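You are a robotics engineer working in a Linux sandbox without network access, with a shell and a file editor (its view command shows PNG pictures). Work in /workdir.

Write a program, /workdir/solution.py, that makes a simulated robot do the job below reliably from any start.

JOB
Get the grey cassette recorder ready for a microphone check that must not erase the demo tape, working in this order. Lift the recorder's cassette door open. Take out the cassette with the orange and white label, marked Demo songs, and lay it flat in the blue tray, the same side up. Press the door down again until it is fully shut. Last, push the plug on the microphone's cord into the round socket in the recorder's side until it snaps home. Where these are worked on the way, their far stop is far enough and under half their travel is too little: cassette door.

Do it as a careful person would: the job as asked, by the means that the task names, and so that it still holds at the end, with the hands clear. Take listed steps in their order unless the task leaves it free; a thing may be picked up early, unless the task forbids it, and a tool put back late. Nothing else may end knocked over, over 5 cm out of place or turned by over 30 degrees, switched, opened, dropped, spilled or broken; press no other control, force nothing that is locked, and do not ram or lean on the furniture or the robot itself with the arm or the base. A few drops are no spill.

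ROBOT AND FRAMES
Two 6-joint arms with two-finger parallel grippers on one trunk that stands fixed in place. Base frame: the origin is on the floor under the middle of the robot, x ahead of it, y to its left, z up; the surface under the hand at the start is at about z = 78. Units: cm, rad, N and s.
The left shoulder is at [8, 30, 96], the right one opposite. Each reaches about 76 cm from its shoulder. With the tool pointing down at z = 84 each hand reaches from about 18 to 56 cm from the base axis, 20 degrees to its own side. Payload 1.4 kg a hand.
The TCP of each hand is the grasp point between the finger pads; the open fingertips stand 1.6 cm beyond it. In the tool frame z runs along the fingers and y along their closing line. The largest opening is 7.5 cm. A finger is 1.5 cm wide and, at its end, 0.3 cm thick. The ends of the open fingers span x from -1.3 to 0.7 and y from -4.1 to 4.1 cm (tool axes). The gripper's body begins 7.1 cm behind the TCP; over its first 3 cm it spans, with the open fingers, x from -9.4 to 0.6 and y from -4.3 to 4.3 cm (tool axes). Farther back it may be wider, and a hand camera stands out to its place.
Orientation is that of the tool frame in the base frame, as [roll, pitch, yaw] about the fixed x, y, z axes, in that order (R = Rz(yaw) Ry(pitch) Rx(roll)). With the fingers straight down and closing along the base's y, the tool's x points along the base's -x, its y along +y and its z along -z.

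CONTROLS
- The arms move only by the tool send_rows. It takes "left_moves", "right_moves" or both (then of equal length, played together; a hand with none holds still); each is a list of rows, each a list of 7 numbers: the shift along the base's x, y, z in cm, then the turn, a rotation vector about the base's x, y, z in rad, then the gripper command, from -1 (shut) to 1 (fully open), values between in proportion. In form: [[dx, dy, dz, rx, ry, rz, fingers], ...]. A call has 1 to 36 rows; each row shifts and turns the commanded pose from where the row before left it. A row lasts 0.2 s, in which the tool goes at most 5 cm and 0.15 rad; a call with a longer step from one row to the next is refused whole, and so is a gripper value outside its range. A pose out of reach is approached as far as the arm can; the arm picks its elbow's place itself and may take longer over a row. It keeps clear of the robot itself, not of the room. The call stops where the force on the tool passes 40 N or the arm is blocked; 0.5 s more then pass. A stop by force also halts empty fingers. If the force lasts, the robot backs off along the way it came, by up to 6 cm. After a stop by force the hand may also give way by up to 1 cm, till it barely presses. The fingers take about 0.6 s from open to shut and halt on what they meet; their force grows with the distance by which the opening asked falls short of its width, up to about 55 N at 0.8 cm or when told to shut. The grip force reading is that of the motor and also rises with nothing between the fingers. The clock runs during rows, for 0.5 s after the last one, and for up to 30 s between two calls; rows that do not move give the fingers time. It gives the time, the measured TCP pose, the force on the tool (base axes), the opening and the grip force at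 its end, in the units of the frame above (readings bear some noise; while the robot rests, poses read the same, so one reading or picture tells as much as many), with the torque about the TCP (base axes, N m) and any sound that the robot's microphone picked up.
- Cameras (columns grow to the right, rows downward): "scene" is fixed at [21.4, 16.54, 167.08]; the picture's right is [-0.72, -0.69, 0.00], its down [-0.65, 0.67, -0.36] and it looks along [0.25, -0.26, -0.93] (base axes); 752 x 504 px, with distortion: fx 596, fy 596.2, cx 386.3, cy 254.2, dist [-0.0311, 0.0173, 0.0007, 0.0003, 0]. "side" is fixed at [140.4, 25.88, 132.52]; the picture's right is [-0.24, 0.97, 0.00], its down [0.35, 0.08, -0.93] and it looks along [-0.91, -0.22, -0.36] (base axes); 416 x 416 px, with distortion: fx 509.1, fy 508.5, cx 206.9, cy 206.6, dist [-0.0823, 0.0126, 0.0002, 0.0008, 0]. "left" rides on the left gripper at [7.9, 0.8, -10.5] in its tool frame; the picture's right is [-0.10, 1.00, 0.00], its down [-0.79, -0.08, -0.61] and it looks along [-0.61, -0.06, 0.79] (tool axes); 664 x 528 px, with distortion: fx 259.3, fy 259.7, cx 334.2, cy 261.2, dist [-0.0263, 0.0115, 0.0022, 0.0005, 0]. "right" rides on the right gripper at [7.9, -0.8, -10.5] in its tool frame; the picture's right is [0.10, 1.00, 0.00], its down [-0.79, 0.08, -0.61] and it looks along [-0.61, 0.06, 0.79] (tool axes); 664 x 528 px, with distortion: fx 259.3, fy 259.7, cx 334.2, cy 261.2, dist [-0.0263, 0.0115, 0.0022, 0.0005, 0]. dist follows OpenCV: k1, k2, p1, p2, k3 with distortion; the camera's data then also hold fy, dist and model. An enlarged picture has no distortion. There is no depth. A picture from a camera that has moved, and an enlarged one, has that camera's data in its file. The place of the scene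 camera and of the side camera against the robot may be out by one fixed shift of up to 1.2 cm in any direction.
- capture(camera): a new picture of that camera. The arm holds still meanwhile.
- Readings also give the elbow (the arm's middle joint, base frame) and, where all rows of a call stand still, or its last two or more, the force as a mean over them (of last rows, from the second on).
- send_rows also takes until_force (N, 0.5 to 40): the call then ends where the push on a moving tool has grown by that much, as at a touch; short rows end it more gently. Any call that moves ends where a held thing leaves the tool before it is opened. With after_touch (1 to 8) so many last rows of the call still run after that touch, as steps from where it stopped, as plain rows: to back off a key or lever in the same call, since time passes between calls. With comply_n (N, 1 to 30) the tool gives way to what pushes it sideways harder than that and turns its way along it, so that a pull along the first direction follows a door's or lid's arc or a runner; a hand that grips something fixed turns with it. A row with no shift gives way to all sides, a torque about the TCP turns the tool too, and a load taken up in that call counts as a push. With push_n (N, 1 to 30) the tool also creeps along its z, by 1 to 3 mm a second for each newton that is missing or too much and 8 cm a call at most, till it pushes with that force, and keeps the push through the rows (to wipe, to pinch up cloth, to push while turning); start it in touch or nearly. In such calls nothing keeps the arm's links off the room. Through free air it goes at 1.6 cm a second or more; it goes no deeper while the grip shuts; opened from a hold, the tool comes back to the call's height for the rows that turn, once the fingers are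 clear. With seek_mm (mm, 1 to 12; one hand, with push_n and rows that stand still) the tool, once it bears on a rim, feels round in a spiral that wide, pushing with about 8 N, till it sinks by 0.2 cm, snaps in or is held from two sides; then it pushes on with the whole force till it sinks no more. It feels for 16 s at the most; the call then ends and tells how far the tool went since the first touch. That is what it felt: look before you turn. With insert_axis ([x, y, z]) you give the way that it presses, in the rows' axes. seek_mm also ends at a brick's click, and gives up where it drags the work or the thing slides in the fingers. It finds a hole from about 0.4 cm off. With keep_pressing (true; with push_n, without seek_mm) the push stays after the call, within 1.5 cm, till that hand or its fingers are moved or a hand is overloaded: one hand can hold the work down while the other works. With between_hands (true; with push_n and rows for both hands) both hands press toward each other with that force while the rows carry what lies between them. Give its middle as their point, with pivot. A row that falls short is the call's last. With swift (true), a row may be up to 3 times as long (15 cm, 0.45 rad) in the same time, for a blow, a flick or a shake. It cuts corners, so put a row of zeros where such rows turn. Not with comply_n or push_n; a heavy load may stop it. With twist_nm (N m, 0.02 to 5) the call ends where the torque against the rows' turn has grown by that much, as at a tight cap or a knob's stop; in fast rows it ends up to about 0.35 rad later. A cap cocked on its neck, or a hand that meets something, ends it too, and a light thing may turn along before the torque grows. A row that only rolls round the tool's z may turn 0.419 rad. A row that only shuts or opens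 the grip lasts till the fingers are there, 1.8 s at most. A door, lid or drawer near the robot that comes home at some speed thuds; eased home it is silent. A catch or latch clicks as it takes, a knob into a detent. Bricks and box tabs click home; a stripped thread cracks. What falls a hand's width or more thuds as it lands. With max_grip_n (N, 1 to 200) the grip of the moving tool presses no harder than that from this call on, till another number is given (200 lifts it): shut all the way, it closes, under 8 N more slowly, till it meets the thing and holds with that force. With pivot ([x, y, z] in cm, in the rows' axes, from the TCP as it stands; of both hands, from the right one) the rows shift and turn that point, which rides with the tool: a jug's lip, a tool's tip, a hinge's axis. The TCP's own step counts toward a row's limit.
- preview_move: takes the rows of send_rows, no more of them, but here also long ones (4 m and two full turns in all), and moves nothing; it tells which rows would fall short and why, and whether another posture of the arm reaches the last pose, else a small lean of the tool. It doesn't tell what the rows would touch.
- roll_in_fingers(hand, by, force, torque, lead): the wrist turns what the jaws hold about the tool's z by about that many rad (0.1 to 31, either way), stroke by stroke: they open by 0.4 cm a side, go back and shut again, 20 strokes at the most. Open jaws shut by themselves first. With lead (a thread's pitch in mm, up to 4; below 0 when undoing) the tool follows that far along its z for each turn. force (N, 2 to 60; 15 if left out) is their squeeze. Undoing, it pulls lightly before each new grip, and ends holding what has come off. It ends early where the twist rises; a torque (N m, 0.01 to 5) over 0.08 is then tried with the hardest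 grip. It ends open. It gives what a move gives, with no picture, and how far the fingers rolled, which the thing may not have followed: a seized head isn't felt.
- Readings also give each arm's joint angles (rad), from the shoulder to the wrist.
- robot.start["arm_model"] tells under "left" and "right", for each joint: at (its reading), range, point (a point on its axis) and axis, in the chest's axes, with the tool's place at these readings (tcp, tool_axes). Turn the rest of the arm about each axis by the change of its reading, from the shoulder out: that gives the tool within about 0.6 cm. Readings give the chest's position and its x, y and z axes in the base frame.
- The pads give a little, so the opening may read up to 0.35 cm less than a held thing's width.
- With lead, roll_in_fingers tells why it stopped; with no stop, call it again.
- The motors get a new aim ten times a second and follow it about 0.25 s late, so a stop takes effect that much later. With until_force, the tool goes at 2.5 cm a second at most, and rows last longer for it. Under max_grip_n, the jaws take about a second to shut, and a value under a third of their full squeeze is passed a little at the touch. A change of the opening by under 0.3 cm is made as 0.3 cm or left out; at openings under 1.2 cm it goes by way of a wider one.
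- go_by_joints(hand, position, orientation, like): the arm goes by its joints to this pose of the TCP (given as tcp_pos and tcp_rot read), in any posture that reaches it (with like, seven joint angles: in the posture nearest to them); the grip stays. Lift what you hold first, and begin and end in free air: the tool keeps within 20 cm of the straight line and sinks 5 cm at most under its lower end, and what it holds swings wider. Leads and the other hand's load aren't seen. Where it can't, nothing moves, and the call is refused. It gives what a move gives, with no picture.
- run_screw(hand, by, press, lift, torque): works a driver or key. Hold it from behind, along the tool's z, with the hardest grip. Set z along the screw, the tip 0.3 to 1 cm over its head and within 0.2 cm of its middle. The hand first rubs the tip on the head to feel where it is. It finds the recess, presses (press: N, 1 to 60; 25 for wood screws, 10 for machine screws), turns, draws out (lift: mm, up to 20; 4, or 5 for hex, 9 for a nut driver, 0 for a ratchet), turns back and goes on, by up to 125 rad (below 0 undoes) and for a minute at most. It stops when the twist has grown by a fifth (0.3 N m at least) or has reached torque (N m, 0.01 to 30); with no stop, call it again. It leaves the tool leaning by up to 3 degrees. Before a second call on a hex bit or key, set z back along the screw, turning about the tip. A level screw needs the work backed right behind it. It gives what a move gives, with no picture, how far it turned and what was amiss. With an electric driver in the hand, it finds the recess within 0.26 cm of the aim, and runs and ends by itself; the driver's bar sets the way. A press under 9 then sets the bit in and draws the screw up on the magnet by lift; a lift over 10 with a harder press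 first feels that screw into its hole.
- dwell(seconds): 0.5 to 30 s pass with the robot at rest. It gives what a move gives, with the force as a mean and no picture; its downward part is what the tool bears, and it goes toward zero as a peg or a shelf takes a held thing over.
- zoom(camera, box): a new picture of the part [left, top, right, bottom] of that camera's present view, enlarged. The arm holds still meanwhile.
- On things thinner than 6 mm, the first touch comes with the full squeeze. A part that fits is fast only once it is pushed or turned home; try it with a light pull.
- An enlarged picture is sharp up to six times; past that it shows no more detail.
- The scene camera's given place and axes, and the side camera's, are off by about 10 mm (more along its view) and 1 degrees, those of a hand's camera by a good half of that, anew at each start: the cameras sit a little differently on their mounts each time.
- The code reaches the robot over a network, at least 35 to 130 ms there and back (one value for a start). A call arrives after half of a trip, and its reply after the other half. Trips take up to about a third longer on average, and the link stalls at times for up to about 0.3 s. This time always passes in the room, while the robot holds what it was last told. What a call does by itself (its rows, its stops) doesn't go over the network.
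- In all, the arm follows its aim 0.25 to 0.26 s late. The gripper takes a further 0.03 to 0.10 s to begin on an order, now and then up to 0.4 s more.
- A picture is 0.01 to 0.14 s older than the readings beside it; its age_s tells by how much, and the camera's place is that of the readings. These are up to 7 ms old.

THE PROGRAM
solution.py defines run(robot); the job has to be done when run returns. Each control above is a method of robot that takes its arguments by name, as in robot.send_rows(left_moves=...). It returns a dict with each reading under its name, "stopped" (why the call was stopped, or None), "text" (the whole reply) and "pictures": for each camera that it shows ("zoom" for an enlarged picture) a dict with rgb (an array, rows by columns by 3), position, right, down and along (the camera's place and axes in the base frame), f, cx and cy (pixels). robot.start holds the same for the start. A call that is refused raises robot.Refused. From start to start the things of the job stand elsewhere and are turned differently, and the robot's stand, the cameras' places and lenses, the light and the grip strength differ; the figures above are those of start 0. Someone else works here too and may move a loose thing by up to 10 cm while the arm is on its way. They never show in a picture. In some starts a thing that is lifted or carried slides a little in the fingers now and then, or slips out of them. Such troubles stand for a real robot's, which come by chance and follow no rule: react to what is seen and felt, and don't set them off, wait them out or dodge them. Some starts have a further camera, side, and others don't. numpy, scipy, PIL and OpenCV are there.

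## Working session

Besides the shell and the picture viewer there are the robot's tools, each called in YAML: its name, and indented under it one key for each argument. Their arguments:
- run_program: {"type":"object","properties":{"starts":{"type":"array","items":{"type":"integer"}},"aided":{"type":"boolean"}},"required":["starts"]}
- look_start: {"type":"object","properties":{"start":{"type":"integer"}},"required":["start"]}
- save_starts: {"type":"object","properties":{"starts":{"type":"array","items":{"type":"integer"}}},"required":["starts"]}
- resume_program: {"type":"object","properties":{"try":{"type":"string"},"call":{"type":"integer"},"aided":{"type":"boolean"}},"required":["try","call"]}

Start 0 reads:
t: 0.0
left_tcp_pos: [39.7, 29.78, 88.54]
left_tcp_rot: [-3.138, 0.0, 3.129]
left_contact_force: [0.4, -0.6, 0.7]
left_torque: [0.02, -0.02, 0.0]
left_width: 7.51
left_grasp_force: 0.1
left_joint angles: [0.007, 0.466, 0.0, 1.627, 1.049, 1.567, -0.005]
left_elbow: [19.9, 29.89, 119.6]
right_tcp_pos: [39.8, -30.21, 88.41]
right_tcp_rot: [-3.135, 0.003, -3.14]
right_contact_force: [-0.4, -0.4, 0.5]
right_torque: [-0.03, -0.02, -0.02]
right_width: 7.51
right_grasp_force: 0.0
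right_joint angles: [-0.002, 0.468, 0.0, 1.628, 1.042, 1.578, -0.003]
right_elbow: [19.89, -30.0, 119.6]
chest position: [-0.01, 0.01, 96.01]
chest axes: [[1.0, 0.0, 0.0], [0.0, 1.0, 0.0], [0.0, 0.0, 1.0]]
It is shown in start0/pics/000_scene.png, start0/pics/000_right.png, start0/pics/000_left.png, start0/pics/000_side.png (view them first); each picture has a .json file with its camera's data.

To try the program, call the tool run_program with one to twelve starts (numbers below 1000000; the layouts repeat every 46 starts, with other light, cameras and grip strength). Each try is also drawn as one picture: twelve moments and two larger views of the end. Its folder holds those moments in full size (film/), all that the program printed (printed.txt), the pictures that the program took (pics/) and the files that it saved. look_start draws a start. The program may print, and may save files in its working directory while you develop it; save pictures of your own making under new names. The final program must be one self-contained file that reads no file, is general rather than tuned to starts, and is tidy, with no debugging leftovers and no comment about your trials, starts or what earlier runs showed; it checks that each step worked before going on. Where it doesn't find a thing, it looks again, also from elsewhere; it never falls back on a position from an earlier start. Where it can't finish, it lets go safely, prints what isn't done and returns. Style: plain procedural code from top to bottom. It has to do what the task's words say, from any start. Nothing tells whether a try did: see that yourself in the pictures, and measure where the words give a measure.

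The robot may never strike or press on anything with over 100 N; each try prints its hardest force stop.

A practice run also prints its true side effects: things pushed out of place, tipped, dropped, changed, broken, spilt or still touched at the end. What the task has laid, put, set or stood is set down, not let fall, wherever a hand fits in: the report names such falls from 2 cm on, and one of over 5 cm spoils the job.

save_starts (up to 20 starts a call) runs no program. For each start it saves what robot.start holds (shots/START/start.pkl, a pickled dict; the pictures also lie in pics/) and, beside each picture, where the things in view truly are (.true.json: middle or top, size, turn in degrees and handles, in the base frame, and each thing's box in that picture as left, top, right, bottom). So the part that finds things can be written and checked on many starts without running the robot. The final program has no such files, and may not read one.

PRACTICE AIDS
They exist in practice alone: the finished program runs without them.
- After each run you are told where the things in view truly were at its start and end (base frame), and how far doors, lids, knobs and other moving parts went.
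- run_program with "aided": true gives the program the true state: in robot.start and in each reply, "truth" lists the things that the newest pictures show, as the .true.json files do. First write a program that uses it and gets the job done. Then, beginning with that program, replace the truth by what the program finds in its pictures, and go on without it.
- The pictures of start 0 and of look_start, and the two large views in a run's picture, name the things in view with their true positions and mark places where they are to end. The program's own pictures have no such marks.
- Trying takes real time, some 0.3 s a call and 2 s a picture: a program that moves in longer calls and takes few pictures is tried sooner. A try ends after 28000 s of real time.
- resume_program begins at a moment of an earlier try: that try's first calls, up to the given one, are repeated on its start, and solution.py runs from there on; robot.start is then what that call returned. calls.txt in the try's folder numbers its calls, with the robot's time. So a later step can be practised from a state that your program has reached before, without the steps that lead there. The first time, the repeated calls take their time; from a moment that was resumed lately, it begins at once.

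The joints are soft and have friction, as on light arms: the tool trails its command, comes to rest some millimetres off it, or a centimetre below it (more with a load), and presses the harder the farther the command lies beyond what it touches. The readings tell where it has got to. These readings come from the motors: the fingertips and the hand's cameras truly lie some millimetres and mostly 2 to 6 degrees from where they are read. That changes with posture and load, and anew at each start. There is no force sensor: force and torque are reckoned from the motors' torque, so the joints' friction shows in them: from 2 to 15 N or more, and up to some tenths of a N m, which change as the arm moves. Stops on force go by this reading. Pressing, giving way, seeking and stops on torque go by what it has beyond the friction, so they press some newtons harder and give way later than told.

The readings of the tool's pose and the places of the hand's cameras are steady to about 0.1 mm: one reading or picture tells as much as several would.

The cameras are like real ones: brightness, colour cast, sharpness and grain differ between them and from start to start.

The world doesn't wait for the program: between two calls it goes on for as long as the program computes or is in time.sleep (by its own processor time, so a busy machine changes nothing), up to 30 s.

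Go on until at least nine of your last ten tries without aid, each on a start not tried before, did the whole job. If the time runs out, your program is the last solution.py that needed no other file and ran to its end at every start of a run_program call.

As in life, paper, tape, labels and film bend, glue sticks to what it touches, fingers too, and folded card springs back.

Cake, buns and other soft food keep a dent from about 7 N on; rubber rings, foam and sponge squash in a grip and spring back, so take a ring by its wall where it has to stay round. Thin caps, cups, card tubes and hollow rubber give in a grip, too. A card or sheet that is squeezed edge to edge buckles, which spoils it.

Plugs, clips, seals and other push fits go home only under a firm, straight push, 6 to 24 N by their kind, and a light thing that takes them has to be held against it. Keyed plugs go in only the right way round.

```bash
cd /workdir; ls -laR . | head -50; cat start0/pics/*.json; nproc; python3 -c "import cv2, scipy, numpy; print(cv2.__version__, scipy.__version__, numpy.__version__)"; pip list 2>/dev/null
```

```text
.:
total 16
drwxr-xr-x  4 agent agent 4096 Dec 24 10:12 .
drwxr-xr-x 22 root  root  4096 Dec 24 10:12 ..
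drwxr-xr-x  2 agent agent 4096 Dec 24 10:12 pics
drwxr-xr-x  3 agent agent 4096 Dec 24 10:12 start0

./pics:
total 8
drwxr-xr-x 2 agent agent 4096 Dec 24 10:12 .
drwxr-xr-x 4 agent agent 4096 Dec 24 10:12 ..

./start0:
total 12
drwxr-xr-x 3 agent agent 4096 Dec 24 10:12 .
drwxr-xr-x 4 agent agent 4096 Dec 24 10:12 ..
drwxr-xr-x 2 agent agent 4096 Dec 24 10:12 pics

./start0/pics:
total 1768
drwxr-xr-x 2 agent agent   4096 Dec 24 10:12 .
drwxr-xr-x 3 agent agent   4096 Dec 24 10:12 ..
-rw-r--r-- 1 agent agent    275 Jan  1  1970 000_left.json
-rw-r--r-- 1 agent agent 509902 Jan  1  1970 000_left.png
-rw-r--r-- 1 agent agent    271 Jan  1  1970 000_right.json
-rw-r--r-- 1 agent agent 442940 Jan  1  1970 000_right.png
-rw-r--r-- 1 agent agent    273 Jan  1  1970 000_scene.json
-rw-r--r-- 1 agent agent 552445 Jan  1  1970 000_scene.png
-rw-r--r-- 1 agent agent    273 Jan  1  1970 000_side.json
-rw-r--r-- 1 agent agent 272484 Jan  1  1970 000_side.png
{"position": [31.72, 30.75, 99.04], "right": [0.1082, 0.9941, -0.0034], "down": [0.7862, -0.0834, 0.6123], "along": [0.6084, -0.0689, -0.7907], "f": 259.3, "cx": 334.2, "cy": 261.2, "fy": 259.7, "dist": [-0.0263, 0.0115, 0.0022, 0.0005, 0], "model": "radial", "age_s": 0.036}{"position": [31.83, -30.95, 98.9], "right": [-0.0996, 0.995, -0.007], "down": [0.7855, 0.083, 0.6132], "along": [0.6107, 0.0556, -0.7899], "f": 259.3, "cx": 334.2, "cy": 261.2, "fy": 259.7, "dist": [-0.0263, 0.0115, 0.0022, 0.0005, 0], "model": "radial", "age_s": 0.049}{"position": [21.4, 16.54, 167.08], "right": [-0.7206, -0.6933, 0.0], "down": [-0.6481, 0.6736, -0.3553], "along": [0.2463, -0.256, -0.9348], "f": 596.0, "cx": 386.3, "cy": 254.2, "fy": 596.2, "dist": [-0.0311, 0.0173, 0.0007, 0.0003, 0], "model": "radial", "age_s": 0.032}{"position": [140.4,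 25.88, 132.52], "right": [-0.2361, 0.9717, 0.0], "down": [0.3457, 0.084, -0.9346], "along": [-0.9081, -0.2207, -0.3558], "f": 509.1, "cx": 206.9, "cy": 206.6, "fy": 508.5, "dist": [-0.0823, 0.0126, 0.0002, 0.0008, 0], "model": "radial", "age_s": 0.036}2
4.12.0 1.16.1 2.3.5
```

View /workdir/start0/pics/000_scene.png

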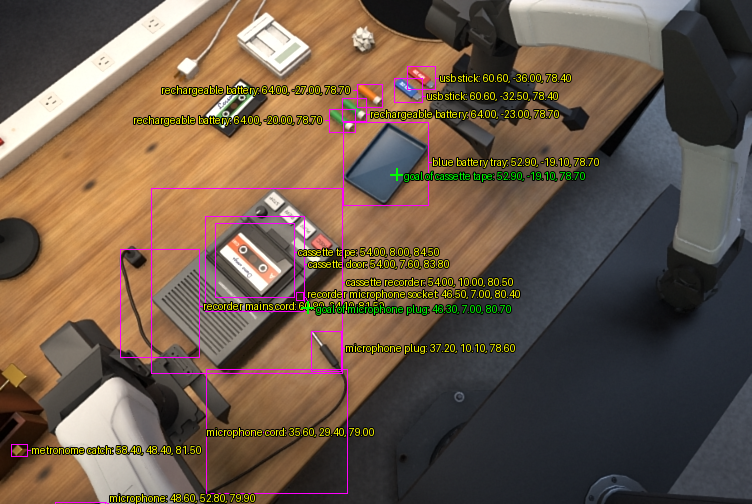

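View /workdir/start0/pics/000_right.png

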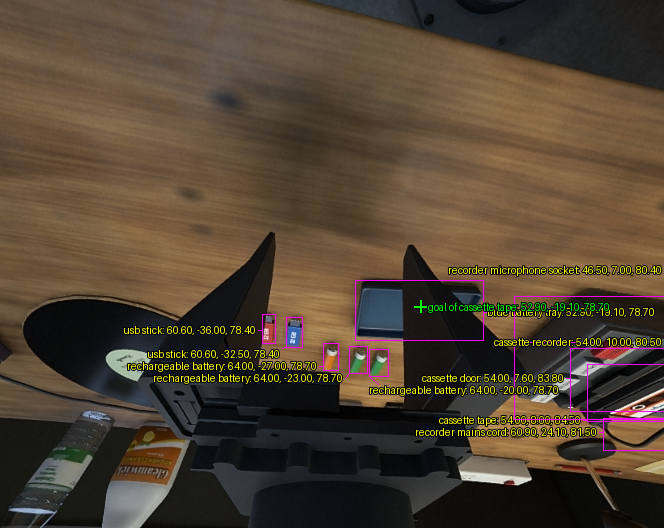

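View /workdir/start0/pics/000_left.png

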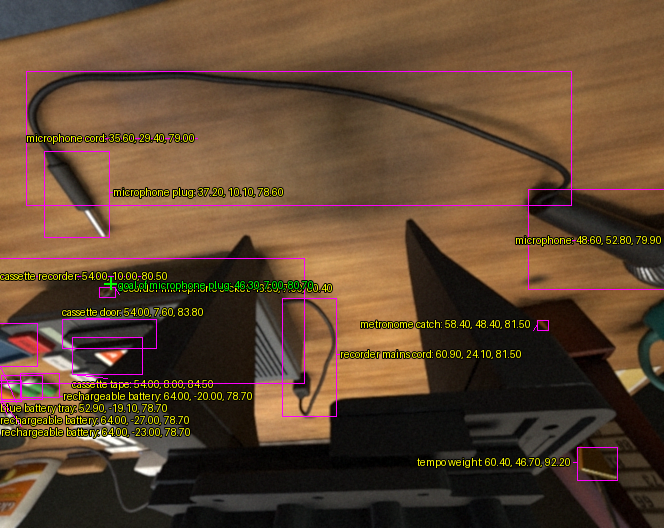

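View /workdir/start0/pics/000_side.png

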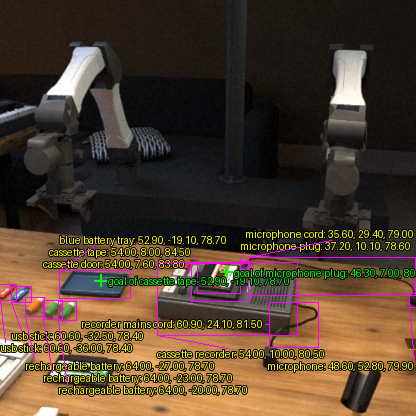

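save_starts:
  starts: [0,1,2,3,4,5,6,7,8,9,10,11,12,13,14,15,16,17,18,19]

```text
shots/0: start.pkl, pics/000_scene.true.json, pics/000_right.true.json, pics/000_left.true.json, pics/000_side.true.json
shots/1: start.pkl, pics/000_scene.true.json, pics/000_right.true.json, pics/000_left.true.json, pics/000_side.true.json
shots/2: start.pkl, pics/000_scene.true.json, pics/000_right.true.json, pics/000_left.true.json, pics/000_side.true.json
shots/3: start.pkl, pics/000_scene.true.json, pics/000_right.true.json, pics/000_left.true.json, pics/000_side.true.json
shots/4: start.pkl, pics/000_scene.true.json, pics/000_right.true.json, pics/000_left.true.json, pics/000_side.true.json
shots/5: start.pkl, pics/000_scene.true.json, pics/000_right.true.json, pics/000_left.true.json, pics/000_side.true.json
shots/6: start.pkl, pics/000_scene.true.json, pics/000_right.true.json, pics/000_left.true.json, pics/000_side.true.json
shots/7: start.pkl, pics/000_scene.true.json, pics/000_right.true.json, pics/000_left.true.json, pics/000_side.true.json
shots/8: start.pkl, pics/000_scene.true.json, pics/000_right.true.json, pics/000_left.true.json, pics/000_side.true.json
shots/9: start.pkl, pics/000_scene.true.json, pics/000_right.true.json, pics/000_left.true.json, pics/000_side.true.json
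shots/10: start.pkl, pics/000_scene.true.json, pics/000_right.true.json, pics/000_left.true.json, pics/000_side.true.json
shots/11: start.pkl, pics/000_scene.true.json, pics/000_right.true.json, pics/000_left.true.json, pics/000_side.true.json
shots/12: start.pkl, pics/000_scene.true.json, pics/000_right.true.json, pics/000_left.true.json, pics/000_side.true.json
shots/13: start.pkl, pics/000_scene.true.json, pics/000_right.true.json, pics/000_left.true.json, pics/000_side.true.json
shots/14: start.pkl, pics/000_scene.true.json, pics/000_right.true.json, pics/000_left.true.json, pics/000_side.true.json
shots/15: start.pkl, pics/000_scene.true.json, pics/000_right.true.json, pics/000_left.true.json, pics/000_side.true.json
shots/16: start.pkl, pics/000_scene.true.json, pics/000_right.true.json, pics/000_left.true.json, pics/000_side.true.json
shots/17: start.pkl, pics/000_scene.true.json, pics/000_right.true.json, pics/000_left.true.json, pics/000_side.true.json
shots/18: start.pkl, pics/000_scene.true.json, pics/000_right.true.json, pics/000_left.true.json, pics/000_side.true.json
shots/19: start.pkl, pics/000_scene.true.json, pics/000_right.true.json, pics/000_left.true.json, pics/000_side.true.json
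```

```bash
cd /workdir; ls shots/0 shots/0/pics shots/1/pics; cat shots/0/pics/000_scene.true.json; python3 -c "
import pickle
d=pickle.load(open('shots/0/start.pkl','rb'))
for k,v in d.items():
    if k=='pictures':
        for c,p in v.items():
            print(c,{kk:(vv if kk!='rgb' else vv.shape) for kk,vv in p.items()})
    else: print(k,repr(v))
"
```

```text
shots/0:
pics
start.pkl

shots/0/pics:
000_left.json
000_left.png
000_left.true.json
000_right.json
000_right.png
000_right.true.json
000_scene.json
000_scene.png
000_scene.true.json
000_side.json
000_side.png
000_side.true.json

shots/1/pics:
000_left.json
000_left.png
000_left.true.json
000_right.json
000_right.png
000_right.true.json
000_scene.json
000_scene.png
000_scene.true.json
000_side.json
000_side.png
000_side.true.json
{"time_s": 0.0, "things": [{"name": "cassette door", "centre": [54.0, 7.6, 83.8], "handles": [[54.0, 3.2, 83.9]], "moves": "turns", "axis": [-1.0, 0.0, 0.0], "pivot": [54.0, 12.4, 83.6], "now": -0.0, "shut_open": [0.0, 100.0], "box": [205, 216, 304, 311]}, {"name": "cassette tape", "centre": [54.0, 8.0, 84.5], "size": [10.0, 6.4, 0.9], "yaw": 0.0, "tilt": 0, "foot_top_z": [84.0, 84.9], "box": [215, 223, 294, 297]}, {"name": "blue battery tray", "centre": [52.9, -19.1, 78.7], "size": [13.0, 8.5, 1.4], "yaw": 98.0, "tilt": 0, "foot_top_z": [78.0, 79.4], "box": [343, 122, 428, 205]}, {"name": "microphone plug", "centre": [37.2, 10.1, 78.6], "size": [1.2, 1.2, 3.6], "yaw": -100.0, "tilt": 90, "foot_top_z": [77.9, 79.3], "box": [311, 331, 341, 371]}, {"name": "recorder microphone socket", "centre": [46.5, 7.0, 80.4], "size": [1.3, 1.3, 0.3], "yaw": -90.0, "tilt": 90, "foot_top_z": [79.7, 81.1], "box": [296, 292, 303, 300]}, {"name": "microphone cord", "centre": [35.6, 29.4, 79.0], "corners":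 [[35.0, 10.5, 78.5], [44.7, 45.9, 79.1], [42.3, 46.0, 80.5], [31.9, 12.3, 78.4]], "top_z": 81.0, "box": [206, 369, 347, 493]}, {"name": "recorder mains cord", "centre": [60.9, 24.1, 81.5], "corners": [[70.0, 20.0, 81.2], [70.0, 20.0, 81.2], [53.3, 26.0, 79.6], [52.0, 22.3, 79.5]], "top_z": 84.1, "box": [120, 249, 199, 357]}, {"name": "usb stick", "centre": [60.6, -32.5, 78.4], "size": [1.8, 0.8, 4.2], "yaw": 90.0, "tilt": 90, "foot_top_z": [78.0, 78.8], "box": [394, 78, 422, 102]}, {"name": "usb stick", "centre": [60.6, -36.0, 78.4], "size": [1.8, 0.8, 4.2], "yaw": 90.0, "tilt": 90, "foot_top_z": [78.0, 78.8], "box": [407, 66, 435, 89]}, {"name": "cassette recorder", "centre": [54.0, 10.0, 80.5], "size": [15.0, 25.0, 5.0], "yaw": 0.0, "tilt": 0, "foot_top_z": [78.0, 83.0], "box": [151, 188, 342, 373]}, {"name": "rechargeable battery", "centre": [64.0, -27.0, 78.7], "size": [5.0, 1.4, 1.4], "yaw": -180.0, "tilt": 0, "foot_top_z": [78.0, 79.4], "box": [357, 84, 382, 107]}, {"name": "tempo weight", "centre": [60.4, 46.7, 92.2], "handles": [[60.2, 46.7, 92.1]], "moves": "slides", "axis": [0.03, -0.29, 0.96], "now": 4.0, "shut_open": [0.0, 8.5]}, {"name": "rechargeable battery", "centre": [64.0, -23.0, 78.7], "size": [5.0, 1.4, 1.4], "yaw": -180.0, "tilt": 0, "foot_top_z": [78.0, 79.4], "box": [342, 98, 366, 121]}, {"name": "metronome catch", "centre": [58.4, 48.4, 81.5], "handles": [[58.3, 48.4, 81.5]], "moves": "slides", "axis": [0.11, -0.99, 0.0], "now": 1.59, "shut_open": [0.0, 1.6], "box": [11, 444, 27, 456]}, {"name": "microphone", "centre": [48.6, 52.8, 79.9], "size": [5.0, 5.0, 16.4], "yaw": 145.0, "tilt": 84, "foot_top_z": [75.6, 84.3], "box": [55, 502, 105, 514]}, {"name": "rechargeable battery", "centre": [64.0, -20.0, 78.7], "size": [5.0, 1.4, 1.4], "yaw": -180.0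, "tilt": 0, "foot_top_z": [78.0, 79.4], "box": [329, 109, 355, 132]}]}stopped None
text 't: 0.0\nleft_tcp_pos: [39.7, 29.78, 88.54]\nleft_tcp_rot: [-3.138, 0.0, 3.129]\nleft_contact_force: [0.4, -0.6, 0.7]\nleft_torque: [0.02, -0.02, 0.0]\nleft_width: 7.51\nleft_grasp_force: 0.1\nleft_joint angles: [0.007, 0.466, 0.0, 1.627, 1.049, 1.567, -0.005]\nleft_elbow: [19.9, 29.89, 119.6]\nright_tcp_pos: [39.8, -30.21, 88.41]\nright_tcp_rot: [-3.135, 0.003, -3.14]\nright_contact_force: [-0.4, -0.4, 0.5]\nright_torque: [-0.03, -0.02, -0.02]\nright_width: 7.51\nright_grasp_force: 0.0\nright_joint angles: [-0.002, 0.468, 0.0, 1.628, 1.042, 1.578, -0.003]\nright_elbow: [19.89, -30.0, 119.6]\nchest position: [-0.01, 0.01, 96.01]\nchest axes: [[1.0, 0.0, 0.0], [0.0, 1.0, 0.0], [0.0, 0.0, 1.0]]'
t 0.0
left_tcp_pos [39.7, 29.78, 88.54]
left_tcp_rot [-3.138, 0.0, 3.129]
left_contact_force [0.4, -0.6, 0.7]
left_torque [0.02, -0.02, 0.0]
left_width 7.51
left_grasp_force 0.1
left_joint angles [0.007, 0.466, 0.0, 1.627, 1.049, 1.567, -0.005]
left_elbow [19.9, 29.89, 119.6]
right_tcp_pos [39.8, -30.21, 88.41]
right_tcp_rot [-3.135, 0.003, -3.14]
right_contact_force [-0.4, -0.4, 0.5]
right_torque [-0.03, -0.02, -0.02]
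right_width 7.51
right_grasp_force 0.0
right_joint angles [-0.002, 0.468, 0.0, 1.628, 1.042, 1.578, -0.003]
right_elbow [19.89, -30.0, 119.6]
chest position [-0.01, 0.01, 96.01]
chest axes [[1.0, 0.0, 0.0], [0.0, 1.0, 0.0], [0.0, 0.0, 1.0]]
scene {'position': array([ 21.4 ,  16.54, 167.08]), 'right': array([-0.7206, -0.6933,  0.    ]), 'down': array([-0.6481,  0.6736, -0.3553]), 'along': array([ 0.2463, -0.256 , -0.9348]), 'f': 596.0, 'cx': 386.3, 'cy': 254.2, 'fy': 596.2, 'dist': array([-0.0311,  0.0173,  0.0007,  0.0003,  0.    ]), 'model': 'radial', 'age_s': 0.032, 'rgb': (504, 752, 3)}
right {'position': array([ 31.83, -30.95,  98.9 ]), 'right': array([-0.0996,  0.995 , -0.007 ]), 'down': array([0.7855, 0.083 , 0.6132]), 'along': array([ 0.6107,  0.0556, -0.7899]), 'f': 259.3, 'cx': 334.2, 'cy': 261.2, 'fy': 259.7, 'dist': array([-0.0263,  0.0115,  0.0022,  0.0005,  0.    ]), 'model': 'radial', 'age_s': 0.049, 'rgb': (528, 664, 3)}
left {'position': array([31.72, 30.75, 99.04]), 'right': array([ 0.1082,  0.9941, -0.0034]), 'down': array([ 0.7862, -0.0834,  0.6123]), 'along': array([ 0.6084, -0.0689, -0.7907]), 'f': 259.3, 'cx': 334.2, 'cy': 261.2, 'fy': 259.7, 'dist': array([-0.0263,  0.0115,  0.0022,  0.0005,  0.    ]), 'model': 'radial', 'age_s': 0.036, 'rgb': (528, 664, 3)}
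side {'position': array([140.4 ,  25.88, 132.52]), 'right': array([-0.2361,  0.9717,  0.    ]), 'down': array([ 0.3457,  0.084 , -0.9346]), 'along': array([-0.9081, -0.2207, -0.3558]), 'f': 509.1, 'cx': 206.9, 'cy': 206.6, 'fy': 508.5, 'dist': array([-0.0823,  0.0126,  0.0002,  0.0008,  0.    ]), 'model': 'radial', 'age_s': 0.036, 'rgb': (416, 416, 3)}
arm_model {'left': {'at': [0.00628, 0.466, 0.0, 1.62665, 1.04824, 1.56765, -0.00541], 'range': [[-2.58309, 3.01942], [-1.53589, 2.05949], [0.0, 0.0], [0.03491, 3.05433], [-1.53589, 1.53589], [0.03491, 3.10669], [-2.05949, 2.05949]], 'point': [[6.0, 30.0, -4.09], [8.0, 29.99, 0.0], [8.0, 29.99, 0.0], [19.86, 29.91, 23.59], [44.09, 29.76, 16.57], [48.05, 29.74, 9.17], [44.1, 29.75, 5.64]], 'axis': [[0.0, 0.0, -1.0], [0.0062, 1.0, 0.0], [0.0, 0.0, 0.0], [0.0062, 1.0, 0.0], [0.0062, 1.0, 0.0], [1.0, -0.0062, 0.0007], [-0.0007, 0.0032, 1.0]], 'slides': [False, False, False, False, False, False, False], 'tcp': [39.71, 29.76, -7.46], 'tool_axes': [[-0.9999, 0.0116, -0.0007], [0.0116, 0.9999, -0.0032], [0.0007, -0.0032, -1.0]]}, 'right': {'at': [-0.00244, 0.46757, 0.0, 1.62839, 1.04283, 1.57725, -0.00384], 'range': [[-2.58309, 3.01942], [-1.53589, 2.05949], [0.0, 0.0], [0.03491, 3.05433], [-1.53589, 1.53589], [0.03491, 3.10669], [-2.05949, 2.05949]], 'point': [[6.0, -30.0, -4.09], [8.0, -30.0, 0.0], [8.0, -30.0, 0.0], [19.9, -30.03, 23.57], [44.11, -30.09, 16.48], [48.08, -30.1, 9.09], [44.14, -30.12, 5.55]], 'axis': [[0.0, 0.0, 1.0], [0.0025, 1.0, 0.0], [0.0, 0.0, 0.0], [0.0025, 1.0, 0.0], [0.0025, 1.0, 0.0], [-1.0, 0.0025, -0.0029], [0.0029, -0.0065, -1.0]], 'slides': [False, False, False, False, False, False, False], 'tcp': [39.78, -30.21, -7.57], 'tool_axes': [[-1.0, -0.0014, -0.0029], [-0.0014, 1.0, -0.0065], [0.0029, -0.0065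, -1.0]]}}
```

save_starts:
  starts: [20,21,22,23,24,25,26,27,28,29,30,31,32,33,34,35]

```text
shots/20: start.pkl, pics/000_scene.true.json, pics/000_right.true.json, pics/000_left.true.json, pics/000_side.true.json
shots/21: start.pkl, pics/000_scene.true.json, pics/000_right.true.json, pics/000_left.true.json, pics/000_side.true.json
shots/22: start.pkl, pics/000_scene.true.json, pics/000_right.true.json, pics/000_left.true.json, pics/000_side.true.json
shots/23: start.pkl, pics/000_scene.true.json, pics/000_right.true.json, pics/000_left.true.json, pics/000_side.true.json
shots/24: start.pkl, pics/000_scene.true.json, pics/000_right.true.json, pics/000_left.true.json, pics/000_side.true.json
shots/25: start.pkl, pics/000_scene.true.json, pics/000_right.true.json, pics/000_left.true.json, pics/000_side.true.json
shots/26: start.pkl, pics/000_scene.true.json, pics/000_right.true.json, pics/000_left.true.json, pics/000_side.true.json
shots/27: start.pkl, pics/000_scene.true.json, pics/000_right.true.json, pics/000_left.true.json, pics/000_side.true.json
shots/28: start.pkl, pics/000_scene.true.json, pics/000_right.true.json, pics/000_left.true.json, pics/000_side.true.json
shots/29: start.pkl, pics/000_scene.true.json, pics/000_right.true.json, pics/000_left.true.json, pics/000_side.true.json
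shots/30: start.pkl, pics/000_scene.true.json, pics/000_right.true.json, pics/000_left.true.json, pics/000_side.true.json
shots/31: start.pkl, pics/000_scene.true.json, pics/000_right.true.json, pics/000_left.true.json, pics/000_side.true.json
shots/32: start.pkl, pics/000_scene.true.json, pics/000_right.true.json, pics/000_left.true.json, pics/000_side.true.json
shots/33: start.pkl, pics/000_scene.true.json, pics/000_right.true.json, pics/000_left.true.json, pics/000_side.true.json
shots/34: start.pkl, pics/000_scene.true.json, pics/000_right.true.json, pics/000_left.true.json, pics/000_side.true.json
shots/35: start.pkl, pics/000_scene.true.json, pics/000_right.true.json, pics/000_left.true.json, pics/000_side.true.json
```

```bash
cd /workdir; cat > summ.py <<'E'
import json,pickle,glob,sys
import numpy as np
def things(s):
    out={}
    for f in sorted(glob.glob(f'shots/{s}/pics/*.true.json')):
        for t in json.load(open(f))['things']:
            out.setdefault((t['name'],tuple(t['centre'])),t)
    return list(out.values())
if __name__=='__main__':
  names={}
  for s in range(36):
    d=pickle.load(open(f'shots/{s}/start.pkl','rb'))
    T=things(s)
    for t in T: names[t['name']]=names.get(t['name'],0)+1
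    g=lambda n:[t for t in T if t['name']==n]
    line=f"{s:2d} cams={list(d['pictures'])[3:]} "
    for n in ['cassette recorder','cassette tape','blue battery tray','microphone plug','recorder microphone socket','microphone']:
        for t in g(n): line+=f"|{n.split()[-1][:4]} {t['centre']} {t.get('yaw')} "
    print(line)
    print('     ',d['left_tcp_pos'],d['right_tcp_pos'],d['chest position'],d['scene']['position'],d['scene']['along'],d['scene']['f'],d['scene']['rgb'].shape if 'rgb' in d['scene'] else '', d['left']['f'], d['left']['rgb'].shape, [t['size'] for t in g('cassette recorder')+g('blue battery tray')+g('microphone plug')])
  print(names)
E
python3 summ.py
```

```text
 0 cams=['side'] |reco [54.0, 10.0, 80.5] 0.0 |tape [54.0, 8.0, 84.5] 0.0 |tray [52.9, -19.1, 78.7] 98.0 |plug [37.2, 10.1, 78.6] -100.0 |sock [46.5, 7.0, 80.4] -90.0 |micr [48.6, 52.8, 79.9] 145.0 Traceback (most recent call last):
  File "/workdir/summ.py", line 20, in <module>
    print('     ',d['left_tcp_pos'],d['right_tcp_pos'],d['chest position'],d['scene']['position'],d['scene']['along'],d['scene']['f'],d['scene']['rgb'].shape if 'rgb' in d['scene'] else '', d['left']['f'], d['left']['rgb'].shape, [t['size'] for t in g('cassette recorder')+g('blue battery tray')+g('microphone plug')])
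                                                                           ~^^^^^^^^^
KeyError: 'scene'
```

```bash
cd /workdir; sed -i "s/d\['scene'\]/d['pictures']['scene']/g; s/d\['left'\]/d['pictures']['left']/g" summ.py; python3 summ.py
```

```text
 0 cams=['side'] |reco [54.0, 10.0, 80.5] 0.0 |tape [54.0, 8.0, 84.5] 0.0 |tray [52.9, -19.1, 78.7] 98.0 |plug [37.2, 10.1, 78.6] -100.0 |sock [46.5, 7.0, 80.4] -90.0 |micr [48.6, 52.8, 79.9] 145.0 
      [39.7, 29.78, 88.54] [39.8, -30.21, 88.41] [-0.01, 0.01, 96.01] [ 21.4   16.54 167.08] [ 0.2463 -0.256  -0.9348] 596.0 (504, 752, 3) 259.3 (528, 664, 3) [[15.0, 25.0, 5.0], [13.0, 8.5, 1.4], [1.2, 1.2, 3.6]]
 1 cams=['side'] |reco [54.0, 10.0, 80.5] 0.0 |tape [55.1, 8.0, 84.5] 39.0 |tray [46.7, -24.7, 78.7] 32.0 |plug [37.2, 10.1, 78.6] -100.0 |sock [46.5, 7.0, 80.4] -90.0 |micr [48.6, 52.8, 79.9] 145.0 
      [39.7, 30.16, 88.52] [39.73, -29.96, 88.44] [-0.0, -0.01, 95.99] [ 31.7    8.21 173.85] [ 0.0682 -0.1519 -0.986 ] 527.8 (504, 752, 3) 259.3 (528, 664, 3) [[15.0, 25.0, 5.0], [13.0, 8.5, 1.4], [1.2, 1.2, 3.6]]
 2 cams=['side'] |reco [54.0, 15.0, 80.5] 0.0 |tape [53.8, 11.6, 84.5] -27.0 |tray [52.0, -18.3, 78.7] 97.0 |plug [37.2, 15.1, 78.6] -100.0 |sock [46.5, 12.0, 80.4] -90.0 
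      [39.68, 29.93, 88.5] [39.56, -30.3, 88.45] [0.0, -0.03, 96.0] [ 28.14   2.54 169.52] [ 0.1488 -0.0354 -0.9882] 661.3 (504, 752, 3) 259.3 (528, 664, 3) [[15.0, 25.0, 5.0], [13.0, 8.5, 1.4], [1.2, 1.2, 3.6]]
 3 cams=['side'] |tape [64.0, -2.0, 84.5] 0.0 |tray [49.5, -25.2, 78.7] -69.0 |plug [47.2, 0.1, 78.6] -100.0 |sock [56.5, -3.0, 80.4] -90.0 |micr [58.6, 42.8, 79.9] 145.0 
      [39.65, 29.68, 88.51] [39.69, -29.96, 88.45] [0.0, 0.0, 96.0] [ 28.82   7.2  172.71] [ 0.1338 -0.1657 -0.9771] 562.3 (504, 752, 3) 259.3 (528, 664, 3) [[13.0, 8.5, 1.4], [1.2, 1.2, 3.6]]
 4 cams=['side'] |reco [64.0, 10.0, 80.5] 0.0 |tape [64.9, 6.5, 84.5] 1.0 |tray [51.5, -10.6, 78.7] -86.0 |plug [47.2, 10.1, 78.6] -100.0 |sock [56.5, 7.0, 80.4] -90.0 |micr [58.6, 52.8, 79.9] 145.0 
      [39.87, 29.94, 88.61] [39.86, -30.05, 88.47] [-0.01, -0.01, 96.01] [ 30.81 -12.   168.54] [ 0.172   0.1838 -0.9678] 559.5 (504, 752, 3) 259.3 (528, 664, 3) [[15.0, 25.0, 5.0], [13.0, 8.5, 1.4], [1.2, 1.2, 3.6]]
 5 cams=['side'] |reco [64.0, 10.0, 80.5] 0.0 |tape [61.9, 9.2, 84.5] -171.0 |tray [53.0, -16.0, 78.7] -79.0 |plug [47.2, 10.1, 78.6] -100.0 |sock [56.5, 7.0, 80.4] -90.0 |micr [58.6, 52.8, 79.9] 145.0 
      [39.78, 30.28, 88.5] [39.66, -29.93, 88.44] [-0.01, 0.02, 95.99] [ 48.8   18.41 169.39] [-0.0056 -0.2947 -0.9556] 661.3 (504, 752, 3) 259.3 (528, 664, 3) [[15.0, 25.0, 5.0], [13.0, 8.5, 1.4], [1.2, 1.2, 3.6]]
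 6 cams=['side'] |reco [59.0, 10.0, 80.5] 0.0 |tape [58.9, 6.9, 84.5] -75.0 |tray [54.2, -18.6, 78.7] -112.0 |plug [42.2, 10.1, 78.6] -100.0 |sock [51.5, 7.0, 80.4] -90.0 |micr [53.6, 52.8, 79.9] 145.0 
      [39.82, 29.77, 88.56] [39.74, -30.21, 88.45] [0.01, 0.0, 95.99] [  7.3   -9.58 198.77] [ 0.3622  0.0959 -0.9272] 661.3 (504, 752, 3) 259.3 (528, 664, 3) [[15.0, 25.0, 5.0], [13.0, 8.5, 1.4], [1.2, 1.2, 3.6]]
 7 cams=['side'] |reco [64.0, 10.0, 80.5] 0.0 |tape [65.8, 7.4, 84.5] 7.0 |tray [52.2, -12.9, 78.7] 93.0 |plug [47.2, 10.1, 78.6] -100.0 |sock [56.5, 7.0, 80.4] -90.0 |micr [58.6, 52.8, 79.9] 145.0 
      [39.52, 29.87, 88.81] [39.71, -30.29, 88.44] [0.0, -0.01, 96.01] [ 47.97   5.99 171.74] [-0.0043 -0.1048 -0.9945] 661.3 (504, 752, 3) 259.3 (528, 664, 3) [[15.0, 25.0, 5.0], [13.0, 8.5, 1.4], [1.2, 1.2, 3.6]]
 8 cams=['side'] |reco [59.0, 10.0, 80.5] 0.0 |tape [58.0, 8.4, 84.5] 148.0 |tray [55.4, -16.0, 78.7] 55.0 |plug [42.2, 10.1, 78.6] -100.0 |sock [51.5, 7.0, 80.4] -90.0 |micr [53.6, 52.8, 79.9] 145.0 
      [39.82, 30.12, 88.55] [39.75, -29.99, 88.42] [-0.01, -0.01, 96.01] [ 33.91 -18.18 167.85] [ 0.1134  0.2036 -0.9725] 583.3 (504, 752, 3) 259.3 (528, 664, 3) [[15.0, 25.0, 5.0], [13.0, 8.5, 1.4], [1.2, 1.2, 3.6]]
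 9 cams=['side'] |reco [69.0, 5.0, 80.5] 0.0 |tape [68.9, 2.1, 84.5] 65.0 |tray [54.4, -20.7, 78.7] 162.0 |plug [52.2, 5.1, 78.6] -100.0 |sock [61.5, 2.0, 80.4] -90.0 |micr [63.6, 47.8, 79.9] 145.0 
      [39.89, 29.88, 88.54] [39.79, -30.29, 88.42] [0.01, 0.0, 96.0] [ 70.34 -14.54 169.01] [-0.2846  0.111  -0.9522] 661.3 (504, 752, 3) 259.3 (528, 664, 3) [[15.0, 25.0, 5.0], [13.0, 8.5, 1.4], [1.2, 1.2, 3.6]]
10 cams=['side'] |reco [59.0, 10.0, 80.5] 0.0 |tape [59.0, 6.8, 84.5] 53.0 |tray [53.6, -21.1, 78.7] 78.0 |plug [42.2, 10.1, 78.6] -100.0 |sock [51.5, 7.0, 80.4] -90.0 |micr [53.6, 52.8, 79.9] 145.0 
      [39.74, 30.13, 88.47] [39.82, -30.0, 88.45] [0.01, -0.01, 96.02] [ 21.74  12.07 168.01] [ 0.2745 -0.2071 -0.939 ] 630.2 (504, 752, 3) 259.3 (528, 664, 3) [[15.0, 25.0, 5.0], [13.0, 8.5, 1.4], [1.2, 1.2, 3.6]]
11 cams=['side'] |reco [54.0, 10.0, 80.5] 0.0 |tape [55.5, 7.7, 84.5] 173.0 |tray [47.3, -24.0, 78.7] 30.0 |plug [37.2, 10.1, 78.6] -100.0 |sock [46.5, 7.0, 80.4] -90.0 |micr [48.6, 52.8, 79.9] 145.0 
      [39.65, 29.98, 88.46] [39.71, -30.3, 88.44] [0.02, 0.01, 96.0] [ 21.75 -13.11 170.97] [ 0.2251  0.1174 -0.9672] 573.4 (504, 752, 3) 259.3 (528, 664, 3) [[15.0, 25.0, 5.0], [13.0, 8.5, 1.4], [1.2, 1.2, 3.6]]
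12 cams=['side'] |reco [59.0, 10.0, 80.5] 0.0 |tape [60.0, 9.6, 84.5] -175.0 |tray [59.5, -11.1, 78.7] -92.0 |plug [42.2, 10.1, 78.6] -100.0 |sock [51.5, 7.0, 80.4] -90.0 |micr [53.6, 52.8, 79.9] 145.0 
      [39.78, 29.97, 88.55] [39.86, -30.12, 88.43] [-0.0, -0.01, 96.01] [ 45.93  21.52 167.82] [-0.0428 -0.3162 -0.9477] 661.3 (504, 752, 3) 259.3 (528, 664, 3) [[15.0, 25.0, 5.0], [13.0, 8.5, 1.4], [1.2, 1.2, 3.6]]
13 cams=['side'] |reco [54.0, 10.0, 80.5] 0.0 |tape [54.0, 8.0, 84.5] 0.0 |tray [51.8, -19.7, 78.7] -33.0 |plug [37.2, 10.1, 78.6] -100.0 |sock [46.5, 7.0, 80.4] -90.0 |micr [48.6, 52.8, 79.9] 145.0 
      [39.69, 30.36, 88.68] [39.73, -30.28, 88.46] [-0.0, -0.02, 96.01] [ 34.6   -2.05 171.36] [ 0.0635 -0.0312 -0.9975] 627.5 (504, 752, 3) 259.3 (528, 664, 3) [[15.0, 25.0, 5.0], [13.0, 8.5, 1.4], [1.2, 1.2, 3.6]]
14 cams=['side'] |reco [69.0, 5.0, 80.5] 0.0 |tape [68.9, 1.4, 84.5] 152.0 |tray [56.5, -24.2, 78.7] 17.0 |plug [52.2, 5.1, 78.6] -100.0 |sock [61.5, 2.0, 80.4] -90.0 |micr [63.6, 47.8, 79.9] 145.0 
      [39.9, 29.74, 88.55] [39.79, -29.95, 88.45] [-0.02, -0.01, 96.01] [ 53.73  18.62 171.97] [-0.0115 -0.3548 -0.9349] 661.3 (504, 752, 3) 259.3 (528, 664, 3) [[15.0, 25.0, 5.0], [13.0, 8.5, 1.4], [1.2, 1.2, 3.6]]
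15 cams=['side'] |reco [54.0, 10.0, 80.5] 0.0 |tape [54.5, 7.7, 84.5] -89.0 |tray [50.3, -19.7, 78.7] 76.0 |plug [37.2, 10.1, 78.6] -100.0 |sock [46.5, 7.0, 80.4] -90.0 |micr [48.6, 52.8, 79.9] 145.0 
      [39.74, 29.93, 88.5] [39.65, -30.27, 88.44] [-0.0, -0.01, 96.01] [ 24.4   -8.62 169.73] [ 0.2136  0.1001 -0.9718] 630.9 (504, 752, 3) 259.3 (528, 664, 3) [[15.0, 25.0, 5.0], [13.0, 8.5, 1.4], [1.2, 1.2, 3.6]]
16 cams=['side'] |reco [59.0, 10.0, 80.5] 0.0 |tape [58.4, 6.8, 84.5] -10.0 |tray [56.6, -23.2, 78.7] -34.0 |plug [42.2, 10.1, 78.6] -100.0 |sock [51.5, 7.0, 80.4] -90.0 |micr [53.6, 52.8, 79.9] 145.0 
      [39.9, 29.94, 88.59] [39.61, -30.09, 88.48] [-0.01, 0.01, 96.0] [ 43.32  25.12 170.08] [ 0.0021 -0.3995 -0.9167] 661.3 (504, 752, 3) 259.3 (528, 664, 3) [[15.0, 25.0, 5.0], [13.0, 8.5, 1.4], [1.2, 1.2, 3.6]]
17 cams=['side'] |reco [64.0, 10.0, 80.5] 0.0 |tape [65.4, 7.1, 84.5] 166.0 |tray [55.4, -14.2, 78.7] -14.0 |plug [47.2, 10.1, 78.6] -100.0 |sock [56.5, 7.0, 80.4] -90.0 |micr [58.6, 52.8, 79.9] 145.0 
      [39.76, 29.99, 88.45] [39.76, -30.25, 88.41] [-0.01, -0.0, 96.0] [ 20.72   3.34 166.18] [ 0.4197 -0.0618 -0.9056] 661.3 (504, 752, 3) 259.3 (528, 664, 3) [[15.0, 25.0, 5.0], [13.0, 8.5, 1.4], [1.2, 1.2, 3.6]]
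18 cams=['side'] |reco [59.0, 15.0, 80.5] 0.0 |tape [59.2, 12.0, 84.5] 92.0 |tray [51.5, -16.4, 78.7] -110.0 |plug [42.2, 15.1, 78.6] -100.0 |sock [51.5, 12.0, 80.4] -90.0 
      [39.93, 29.92, 88.56] [39.86, -30.26, 88.47] [-0.01, -0.02, 96.0] [ 44.03  -5.99 170.63] [ 9.00e-04  4.46e-02 -9.99e-01] 661.3 (504, 752, 3) 259.3 (528, 664, 3) [[15.0, 25.0, 5.0], [13.0, 8.5, 1.4], [1.2, 1.2, 3.6]]
19 cams=['side'] |reco [64.0, 10.0, 80.5] 0.0 |tape [66.3, 7.9, 84.5] -72.0 |tray [59.5, -15.2, 78.7] 148.0 |plug [47.2, 10.1, 78.6] -100.0 |sock [56.5, 7.0, 80.4] -90.0 |micr [58.6, 52.8, 79.9] 145.0 
      [39.64, 30.07, 88.77] [39.7, -30.0, 88.44] [0.0, 0.0, 96.0] [ 43.35 -22.71 168.66] [ 0.0483  0.2884 -0.9563] 661.3 (504, 752, 3) 259.3 (528, 664, 3) [[15.0, 25.0, 5.0], [13.0, 8.5, 1.4], [1.2, 1.2, 3.6]]
20 cams=['side'] |reco [69.0, 5.0, 80.5] 0.0 |tape [69.8, 2.8, 84.5] -9.0 |tray [56.8, -17.1, 78.7] 48.0 |plug [52.2, 5.1, 78.6] -100.0 |sock [61.5, 2.0, 80.4] -90.0 |micr [63.6, 47.8, 79.9] 145.0 
      [39.32, 30.01, 88.84] [39.53, -29.94, 88.55] [0.0, -0.0, 96.01] [ 60.48  -1.31 173.14] [-0.1131 -0.0524 -0.9922] 612.6 (504, 752, 3) 259.3 (528, 664, 3) [[15.0, 25.0, 5.0], [13.0, 8.5, 1.4], [1.2, 1.2, 3.6]]
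21 cams=['side'] |reco [59.0, 10.0, 80.5] 0.0 |tape [56.9, 8.9, 84.5] -1.0 |tray [51.4, -19.7, 78.7] 46.0 |plug [42.2, 10.1, 78.6] -100.0 |sock [51.5, 7.0, 80.4] -90.0 |micr [53.6, 52.8, 79.9] 145.0 
      [39.68, 30.26, 88.57] [39.85, -29.99, 88.53] [0.01, 0.0, 96.01] [ 30.39  -2.56 170.62] [ 0.1801  0.0435 -0.9827] 628.9 (504, 752, 3) 259.3 (528, 664, 3) [[15.0, 25.0, 5.0], [13.0, 8.5, 1.4], [1.2, 1.2, 3.6]]
22 cams=['side'] |reco [59.0, 10.0, 80.5] 0.0 |tape [59.0, 8.0, 84.5] 0.0 |tray [50.7, -22.5, 78.7] -4.0 |plug [42.2, 10.1, 78.6] -100.0 |sock [51.5, 7.0, 80.4] -90.0 |micr [53.6, 52.8, 79.9] 145.0 
      [39.65, 29.91, 88.55] [39.83, -30.29, 88.46] [0.0, 0.0, 96.01] [ 34.26 -14.36 169.35] [ 0.0992  0.1329 -0.9861] 538.8 (504, 752, 3) 259.3 (528, 664, 3) [[15.0, 25.0, 5.0], [13.0, 8.5, 1.4], [1.2, 1.2, 3.6]]
23 cams=['side'] |reco [69.0, 5.0, 80.5] 0.0 |tape [67.3, 3.0, 84.5] -80.0 |tray [54.6, -24.9, 78.7] 111.0 |plug [52.2, 5.1, 78.6] -100.0 |sock [61.5, 2.0, 80.4] -90.0 |micr [63.6, 47.8, 79.9] 145.0 
      [39.76, 30.29, 88.48] [39.71, -29.96, 88.43] [0.0, 0.0, 96.0] [2.527e+01 1.000e-01 1.712e+02] [ 0.3609 -0.0082 -0.9326] 656.3 (504, 752, 3) 259.3 (528, 664, 3) [[15.0, 25.0, 5.0], [13.0, 8.5, 1.4], [1.2, 1.2, 3.6]]
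24 cams=['side'] |reco [59.0, 15.0, 80.5] 0.0 |tape [61.8, 12.8, 84.5] -88.0 |tray [53.2, -20.6, 78.7] 117.0 |plug [42.2, 15.1, 78.6] -100.0 |sock [51.5, 12.0, 80.4] -90.0 
      [39.86, 30.06, 88.52] [39.36, -29.95, 88.45] [-0.0, 0.01, 95.99] [ 27.34  -7.31 170.02] [ 0.2304  0.0975 -0.9682] 577.3 (504, 752, 3) 259.3 (528, 664, 3) [[15.0, 25.0, 5.0], [13.0, 8.5, 1.4], [1.2, 1.2, 3.6]]
25 cams=['side'] |reco [59.0, 10.0, 80.5] 0.0 |tape [58.9, 6.9, 84.5] 169.0 |tray [62.7, -9.7, 78.7] 165.0 |plug [42.2, 10.1, 78.6] -100.0 |sock [51.5, 7.0, 80.4] -90.0 |micr [53.6, 52.8, 79.9] 145.0 
      [39.94, 30.37, 88.53] [39.79, -30.27, 88.45] [-0.0, -0.01, 96.0] [ 28.55  16.35 167.43] [ 0.1968 -0.2162 -0.9563] 581.0 (504, 752, 3) 259.3 (528, 664, 3) [[15.0, 25.0, 5.0], [13.0, 8.5, 1.4], [1.2, 1.2, 3.6]]
26 cams=['side'] |reco [64.0, 10.0, 80.5] 0.0 |tape [64.0, 8.0, 84.5] 0.0 |tray [51.1, -12.6, 78.7] -76.0 |plug [47.2, 10.1, 78.6] -100.0 |sock [56.5, 7.0, 80.4] -90.0 |micr [58.6, 52.8, 79.9] 145.0 
      [39.83, 29.79, 88.6] [39.91, -30.27, 88.47] [-0.01, 0.01, 95.99] [ 32.61 -22.52 166.49] [ 0.169   0.315  -0.9339] 649.3 (504, 752, 3) 259.3 (528, 664, 3) [[15.0, 25.0, 5.0], [13.0, 8.5, 1.4], [1.2, 1.2, 3.6]]
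27 cams=['side'] |reco [64.0, 10.0, 80.5] 0.0 |tape [64.0, 8.0, 84.5] 0.0 |tray [57.9, -11.0, 78.7] -166.0 |plug [47.2, 10.1, 78.6] -100.0 |sock [56.5, 7.0, 80.4] -90.0 |micr [58.6, 52.8, 79.9] 145.0 
      [39.72, 30.09, 88.54] [39.65, -29.91, 88.43] [-0.0, -0.01, 96.0] [ 27.47   7.41 168.32] [ 0.2617 -0.123  -0.9573] 661.3 (504, 752, 3) 259.3 (528, 664, 3) [[15.0, 25.0, 5.0], [13.0, 8.5, 1.4], [1.2, 1.2, 3.6]]
28 cams=['side'] |reco [59.0, 10.0, 80.5] 0.0 |tape [59.9, 6.9, 84.5] 115.0 |tray [69.4, -8.5, 78.7] -2.0 |plug [42.2, 10.1, 78.6] -100.0 |sock [51.5, 7.0, 80.4] -90.0 |micr [53.6, 52.8, 79.9] 145.0 
      [39.82, 29.95, 88.51] [39.77, -30.32, 88.45] [0.01, -0.01, 96.01] [ 23.71 -13.33 166.26] [ 0.2904  0.1962 -0.9366] 623.4 (504, 752, 3) 259.3 (528, 664, 3) [[15.0, 25.0, 5.0], [13.0, 8.5, 1.4], [1.2, 1.2, 3.6]]
29 cams=['side'] |reco [54.0, 10.0, 80.5] 0.0 |tape [55.3, 3.9, 84.5] 76.0 |tray [52.7, -14.2, 78.7] 122.0 |plug [37.2, 10.1, 78.6] -100.0 |sock [46.5, 7.0, 80.4] -90.0 |micr [48.6, 52.8, 79.9] 145.0 
      [39.66, 29.93, 88.52] [39.76, -30.25, 88.42] [-0.01, 0.01, 96.01] [ 30.54 -10.66 169.17] [ 0.1362  0.138  -0.981 ] 661.3 (504, 752, 3) 259.3 (528, 664, 3) [[15.0, 25.0, 5.0], [13.0, 8.5, 1.4], [1.2, 1.2, 3.6]]
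30 cams=['side'] |reco [54.0, 10.0, 80.5] 0.0 |tape [55.2, 8.0, 84.5] -98.0 |tray [58.8, -11.1, 78.7] -17.0 |plug [37.2, 10.1, 78.6] -100.0 |sock [46.5, 7.0, 80.4] -90.0 |micr [48.6, 52.8, 79.9] 145.0 
      [39.69, 30.0, 88.49] [39.7, -30.09, 88.43] [0.02, 0.01, 95.98] [ 23.6  -18.14 165.65] [ 0.2443  0.238  -0.94  ] 630.2 (504, 752, 3) 259.3 (528, 664, 3) [[15.0, 25.0, 5.0], [13.0, 8.5, 1.4], [1.2, 1.2, 3.6]]
31 cams=['side'] |reco [54.0, 10.0, 80.5] 0.0 |tape [51.7, 8.2, 84.5] -97.0 |tray [49.6, -26.8, 78.7] -174.0 |plug [37.2, 10.1, 78.6] -100.0 |sock [46.5, 7.0, 80.4] -90.0 |micr [48.6, 52.8, 79.9] 145.0 
      [39.92, 30.0, 88.51] [39.91, -30.19, 88.44] [-0.01, -0.01, 95.99] [ 45.34  18.36 172.33] [-0.1121 -0.297  -0.9483] 614.7 (504, 752, 3) 259.3 (528, 664, 3) [[15.0, 25.0, 5.0], [13.0, 8.5, 1.4], [1.2, 1.2, 3.6]]
32 cams=['side'] |reco [64.0, 10.0, 80.5] 0.0 |tape [65.7, 6.7, 84.5] 125.0 |tray [49.5, -20.0, 78.7] 82.0 |plug [47.2, 10.1, 78.6] -100.0 |sock [56.5, 7.0, 80.4] -90.0 |micr [58.6, 52.8, 79.9] 145.0 
      [39.7, 30.08, 88.59] [39.93, -29.97, 88.51] [0.02, 0.01, 96.0] [ 37.82  -9.94 170.43] [ 0.0609  0.1046 -0.9926] 527.8 (504, 752, 3) 259.3 (528, 664, 3) [[15.0, 25.0, 5.0], [13.0, 8.5, 1.4], [1.2, 1.2, 3.6]]
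33 cams=['side'] |reco [64.0, 10.0, 80.5] 0.0 |tape [62.3, 7.3, 84.5] 174.0 |tray [51.1, -14.1, 78.7] -83.0 |plug [47.2, 10.1, 78.6] -100.0 |sock [56.5, 7.0, 80.4] -90.0 |micr [58.6, 52.8, 79.9] 145.0 
      [39.75, 29.93, 88.45] [39.95, -30.3, 88.44] [-0.01, 0.02, 95.99] [ 25.25   9.69 167.45] [ 0.2662 -0.1565 -0.9511] 661.3 (504, 752, 3) 259.3 (528, 664, 3) [[15.0, 25.0, 5.0], [13.0, 8.5, 1.4], [1.2, 1.2, 3.6]]
34 cams=['side'] |reco [59.0, 15.0, 80.5] 0.0 |tape [58.3, 12.2, 84.5] 74.0 |tray [52.3, -9.3, 78.7] -96.0 |plug [42.2, 15.1, 78.6] -100.0 |sock [51.5, 12.0, 80.4] -90.0 
      [39.66, 29.95, 88.49] [39.77, -30.24, 88.44] [0.01, -0.0, 95.98] [ 38.21   9.82 170.03] [ 0.089  -0.1335 -0.987 ] 661.3 (504, 752, 3) 259.3 (528, 664, 3) [[15.0, 25.0, 5.0], [13.0, 8.5, 1.4], [1.2, 1.2, 3.6]]
35 cams=['side'] |reco [64.0, 10.0, 80.5] 0.0 |tape [62.1, 7.7, 84.5] 97.0 |tray [52.7, -15.5, 78.7] 31.0 |plug [47.2, 10.1, 78.6] -100.0 |sock [56.5, 7.0, 80.4] -90.0 |micr [58.6, 52.8, 79.9] 145.0 
      [39.78, 30.0, 88.54] [39.77, -30.06, 88.49] [0.01, 0.02, 96.02] [ 37.21  -2.73 170.62] [ 0.1568 -0.0216 -0.9874] 661.3 (504, 752, 3) 259.3 (528, 664, 3) [[15.0, 25.0, 5.0], [13.0, 8.5, 1.4], [1.2, 1.2, 3.6]]
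{'cassette door': 36, 'cassette tape': 36, 'blue battery tray': 36, 'microphone plug': 36, 'recorder microphone socket': 36, 'microphone cord': 36, 'recorder mains cord': 36, 'usb stick': 71, 'cassette recorder': 35, 'rechargeable battery': 82, 'tempo weight': 33, 'metronome catch': 14, 'microphone': 32, 'recorder record button': 20, 'recorder play button': 10, 'recorder volume knob': 3, 'recorder rewind button': 7, 'metronome pendulum': 16, 'recorder stop button': 1}
```

```bash
cd /workdir; cat > mont.py <<'E'
import pickle,sys,cv2,numpy as np
def pic(s,c): return pickle.load(open(f'shots/{s}/start.pkl','rb'))['pictures'][c]
if __name__=='__main__':
    ss=[int(a) for a in sys.argv[3:]]
    ims=[pic(s,sys.argv[1])['rgb'][...,::-1].copy() for s in ss]
    for i,s in zip(ims,ss): cv2.putText(i,str(s),(5,25),0,1,(0,255,255),2)
    while len(ims)%2: ims.append(np.zeros_like(ims[0]))
    cv2.imwrite(sys.argv[2],np.vstack([np.hstack(ims[i:i+2]) for i in range(0,len(ims),2)]))
E
mkdir -p v; python3 mont.py scene v/m1.png 0 1 2 3 4 5;python3 mont.py scene v/m2.png 6 7 8 9 10 11
```

```text
(no output)
```

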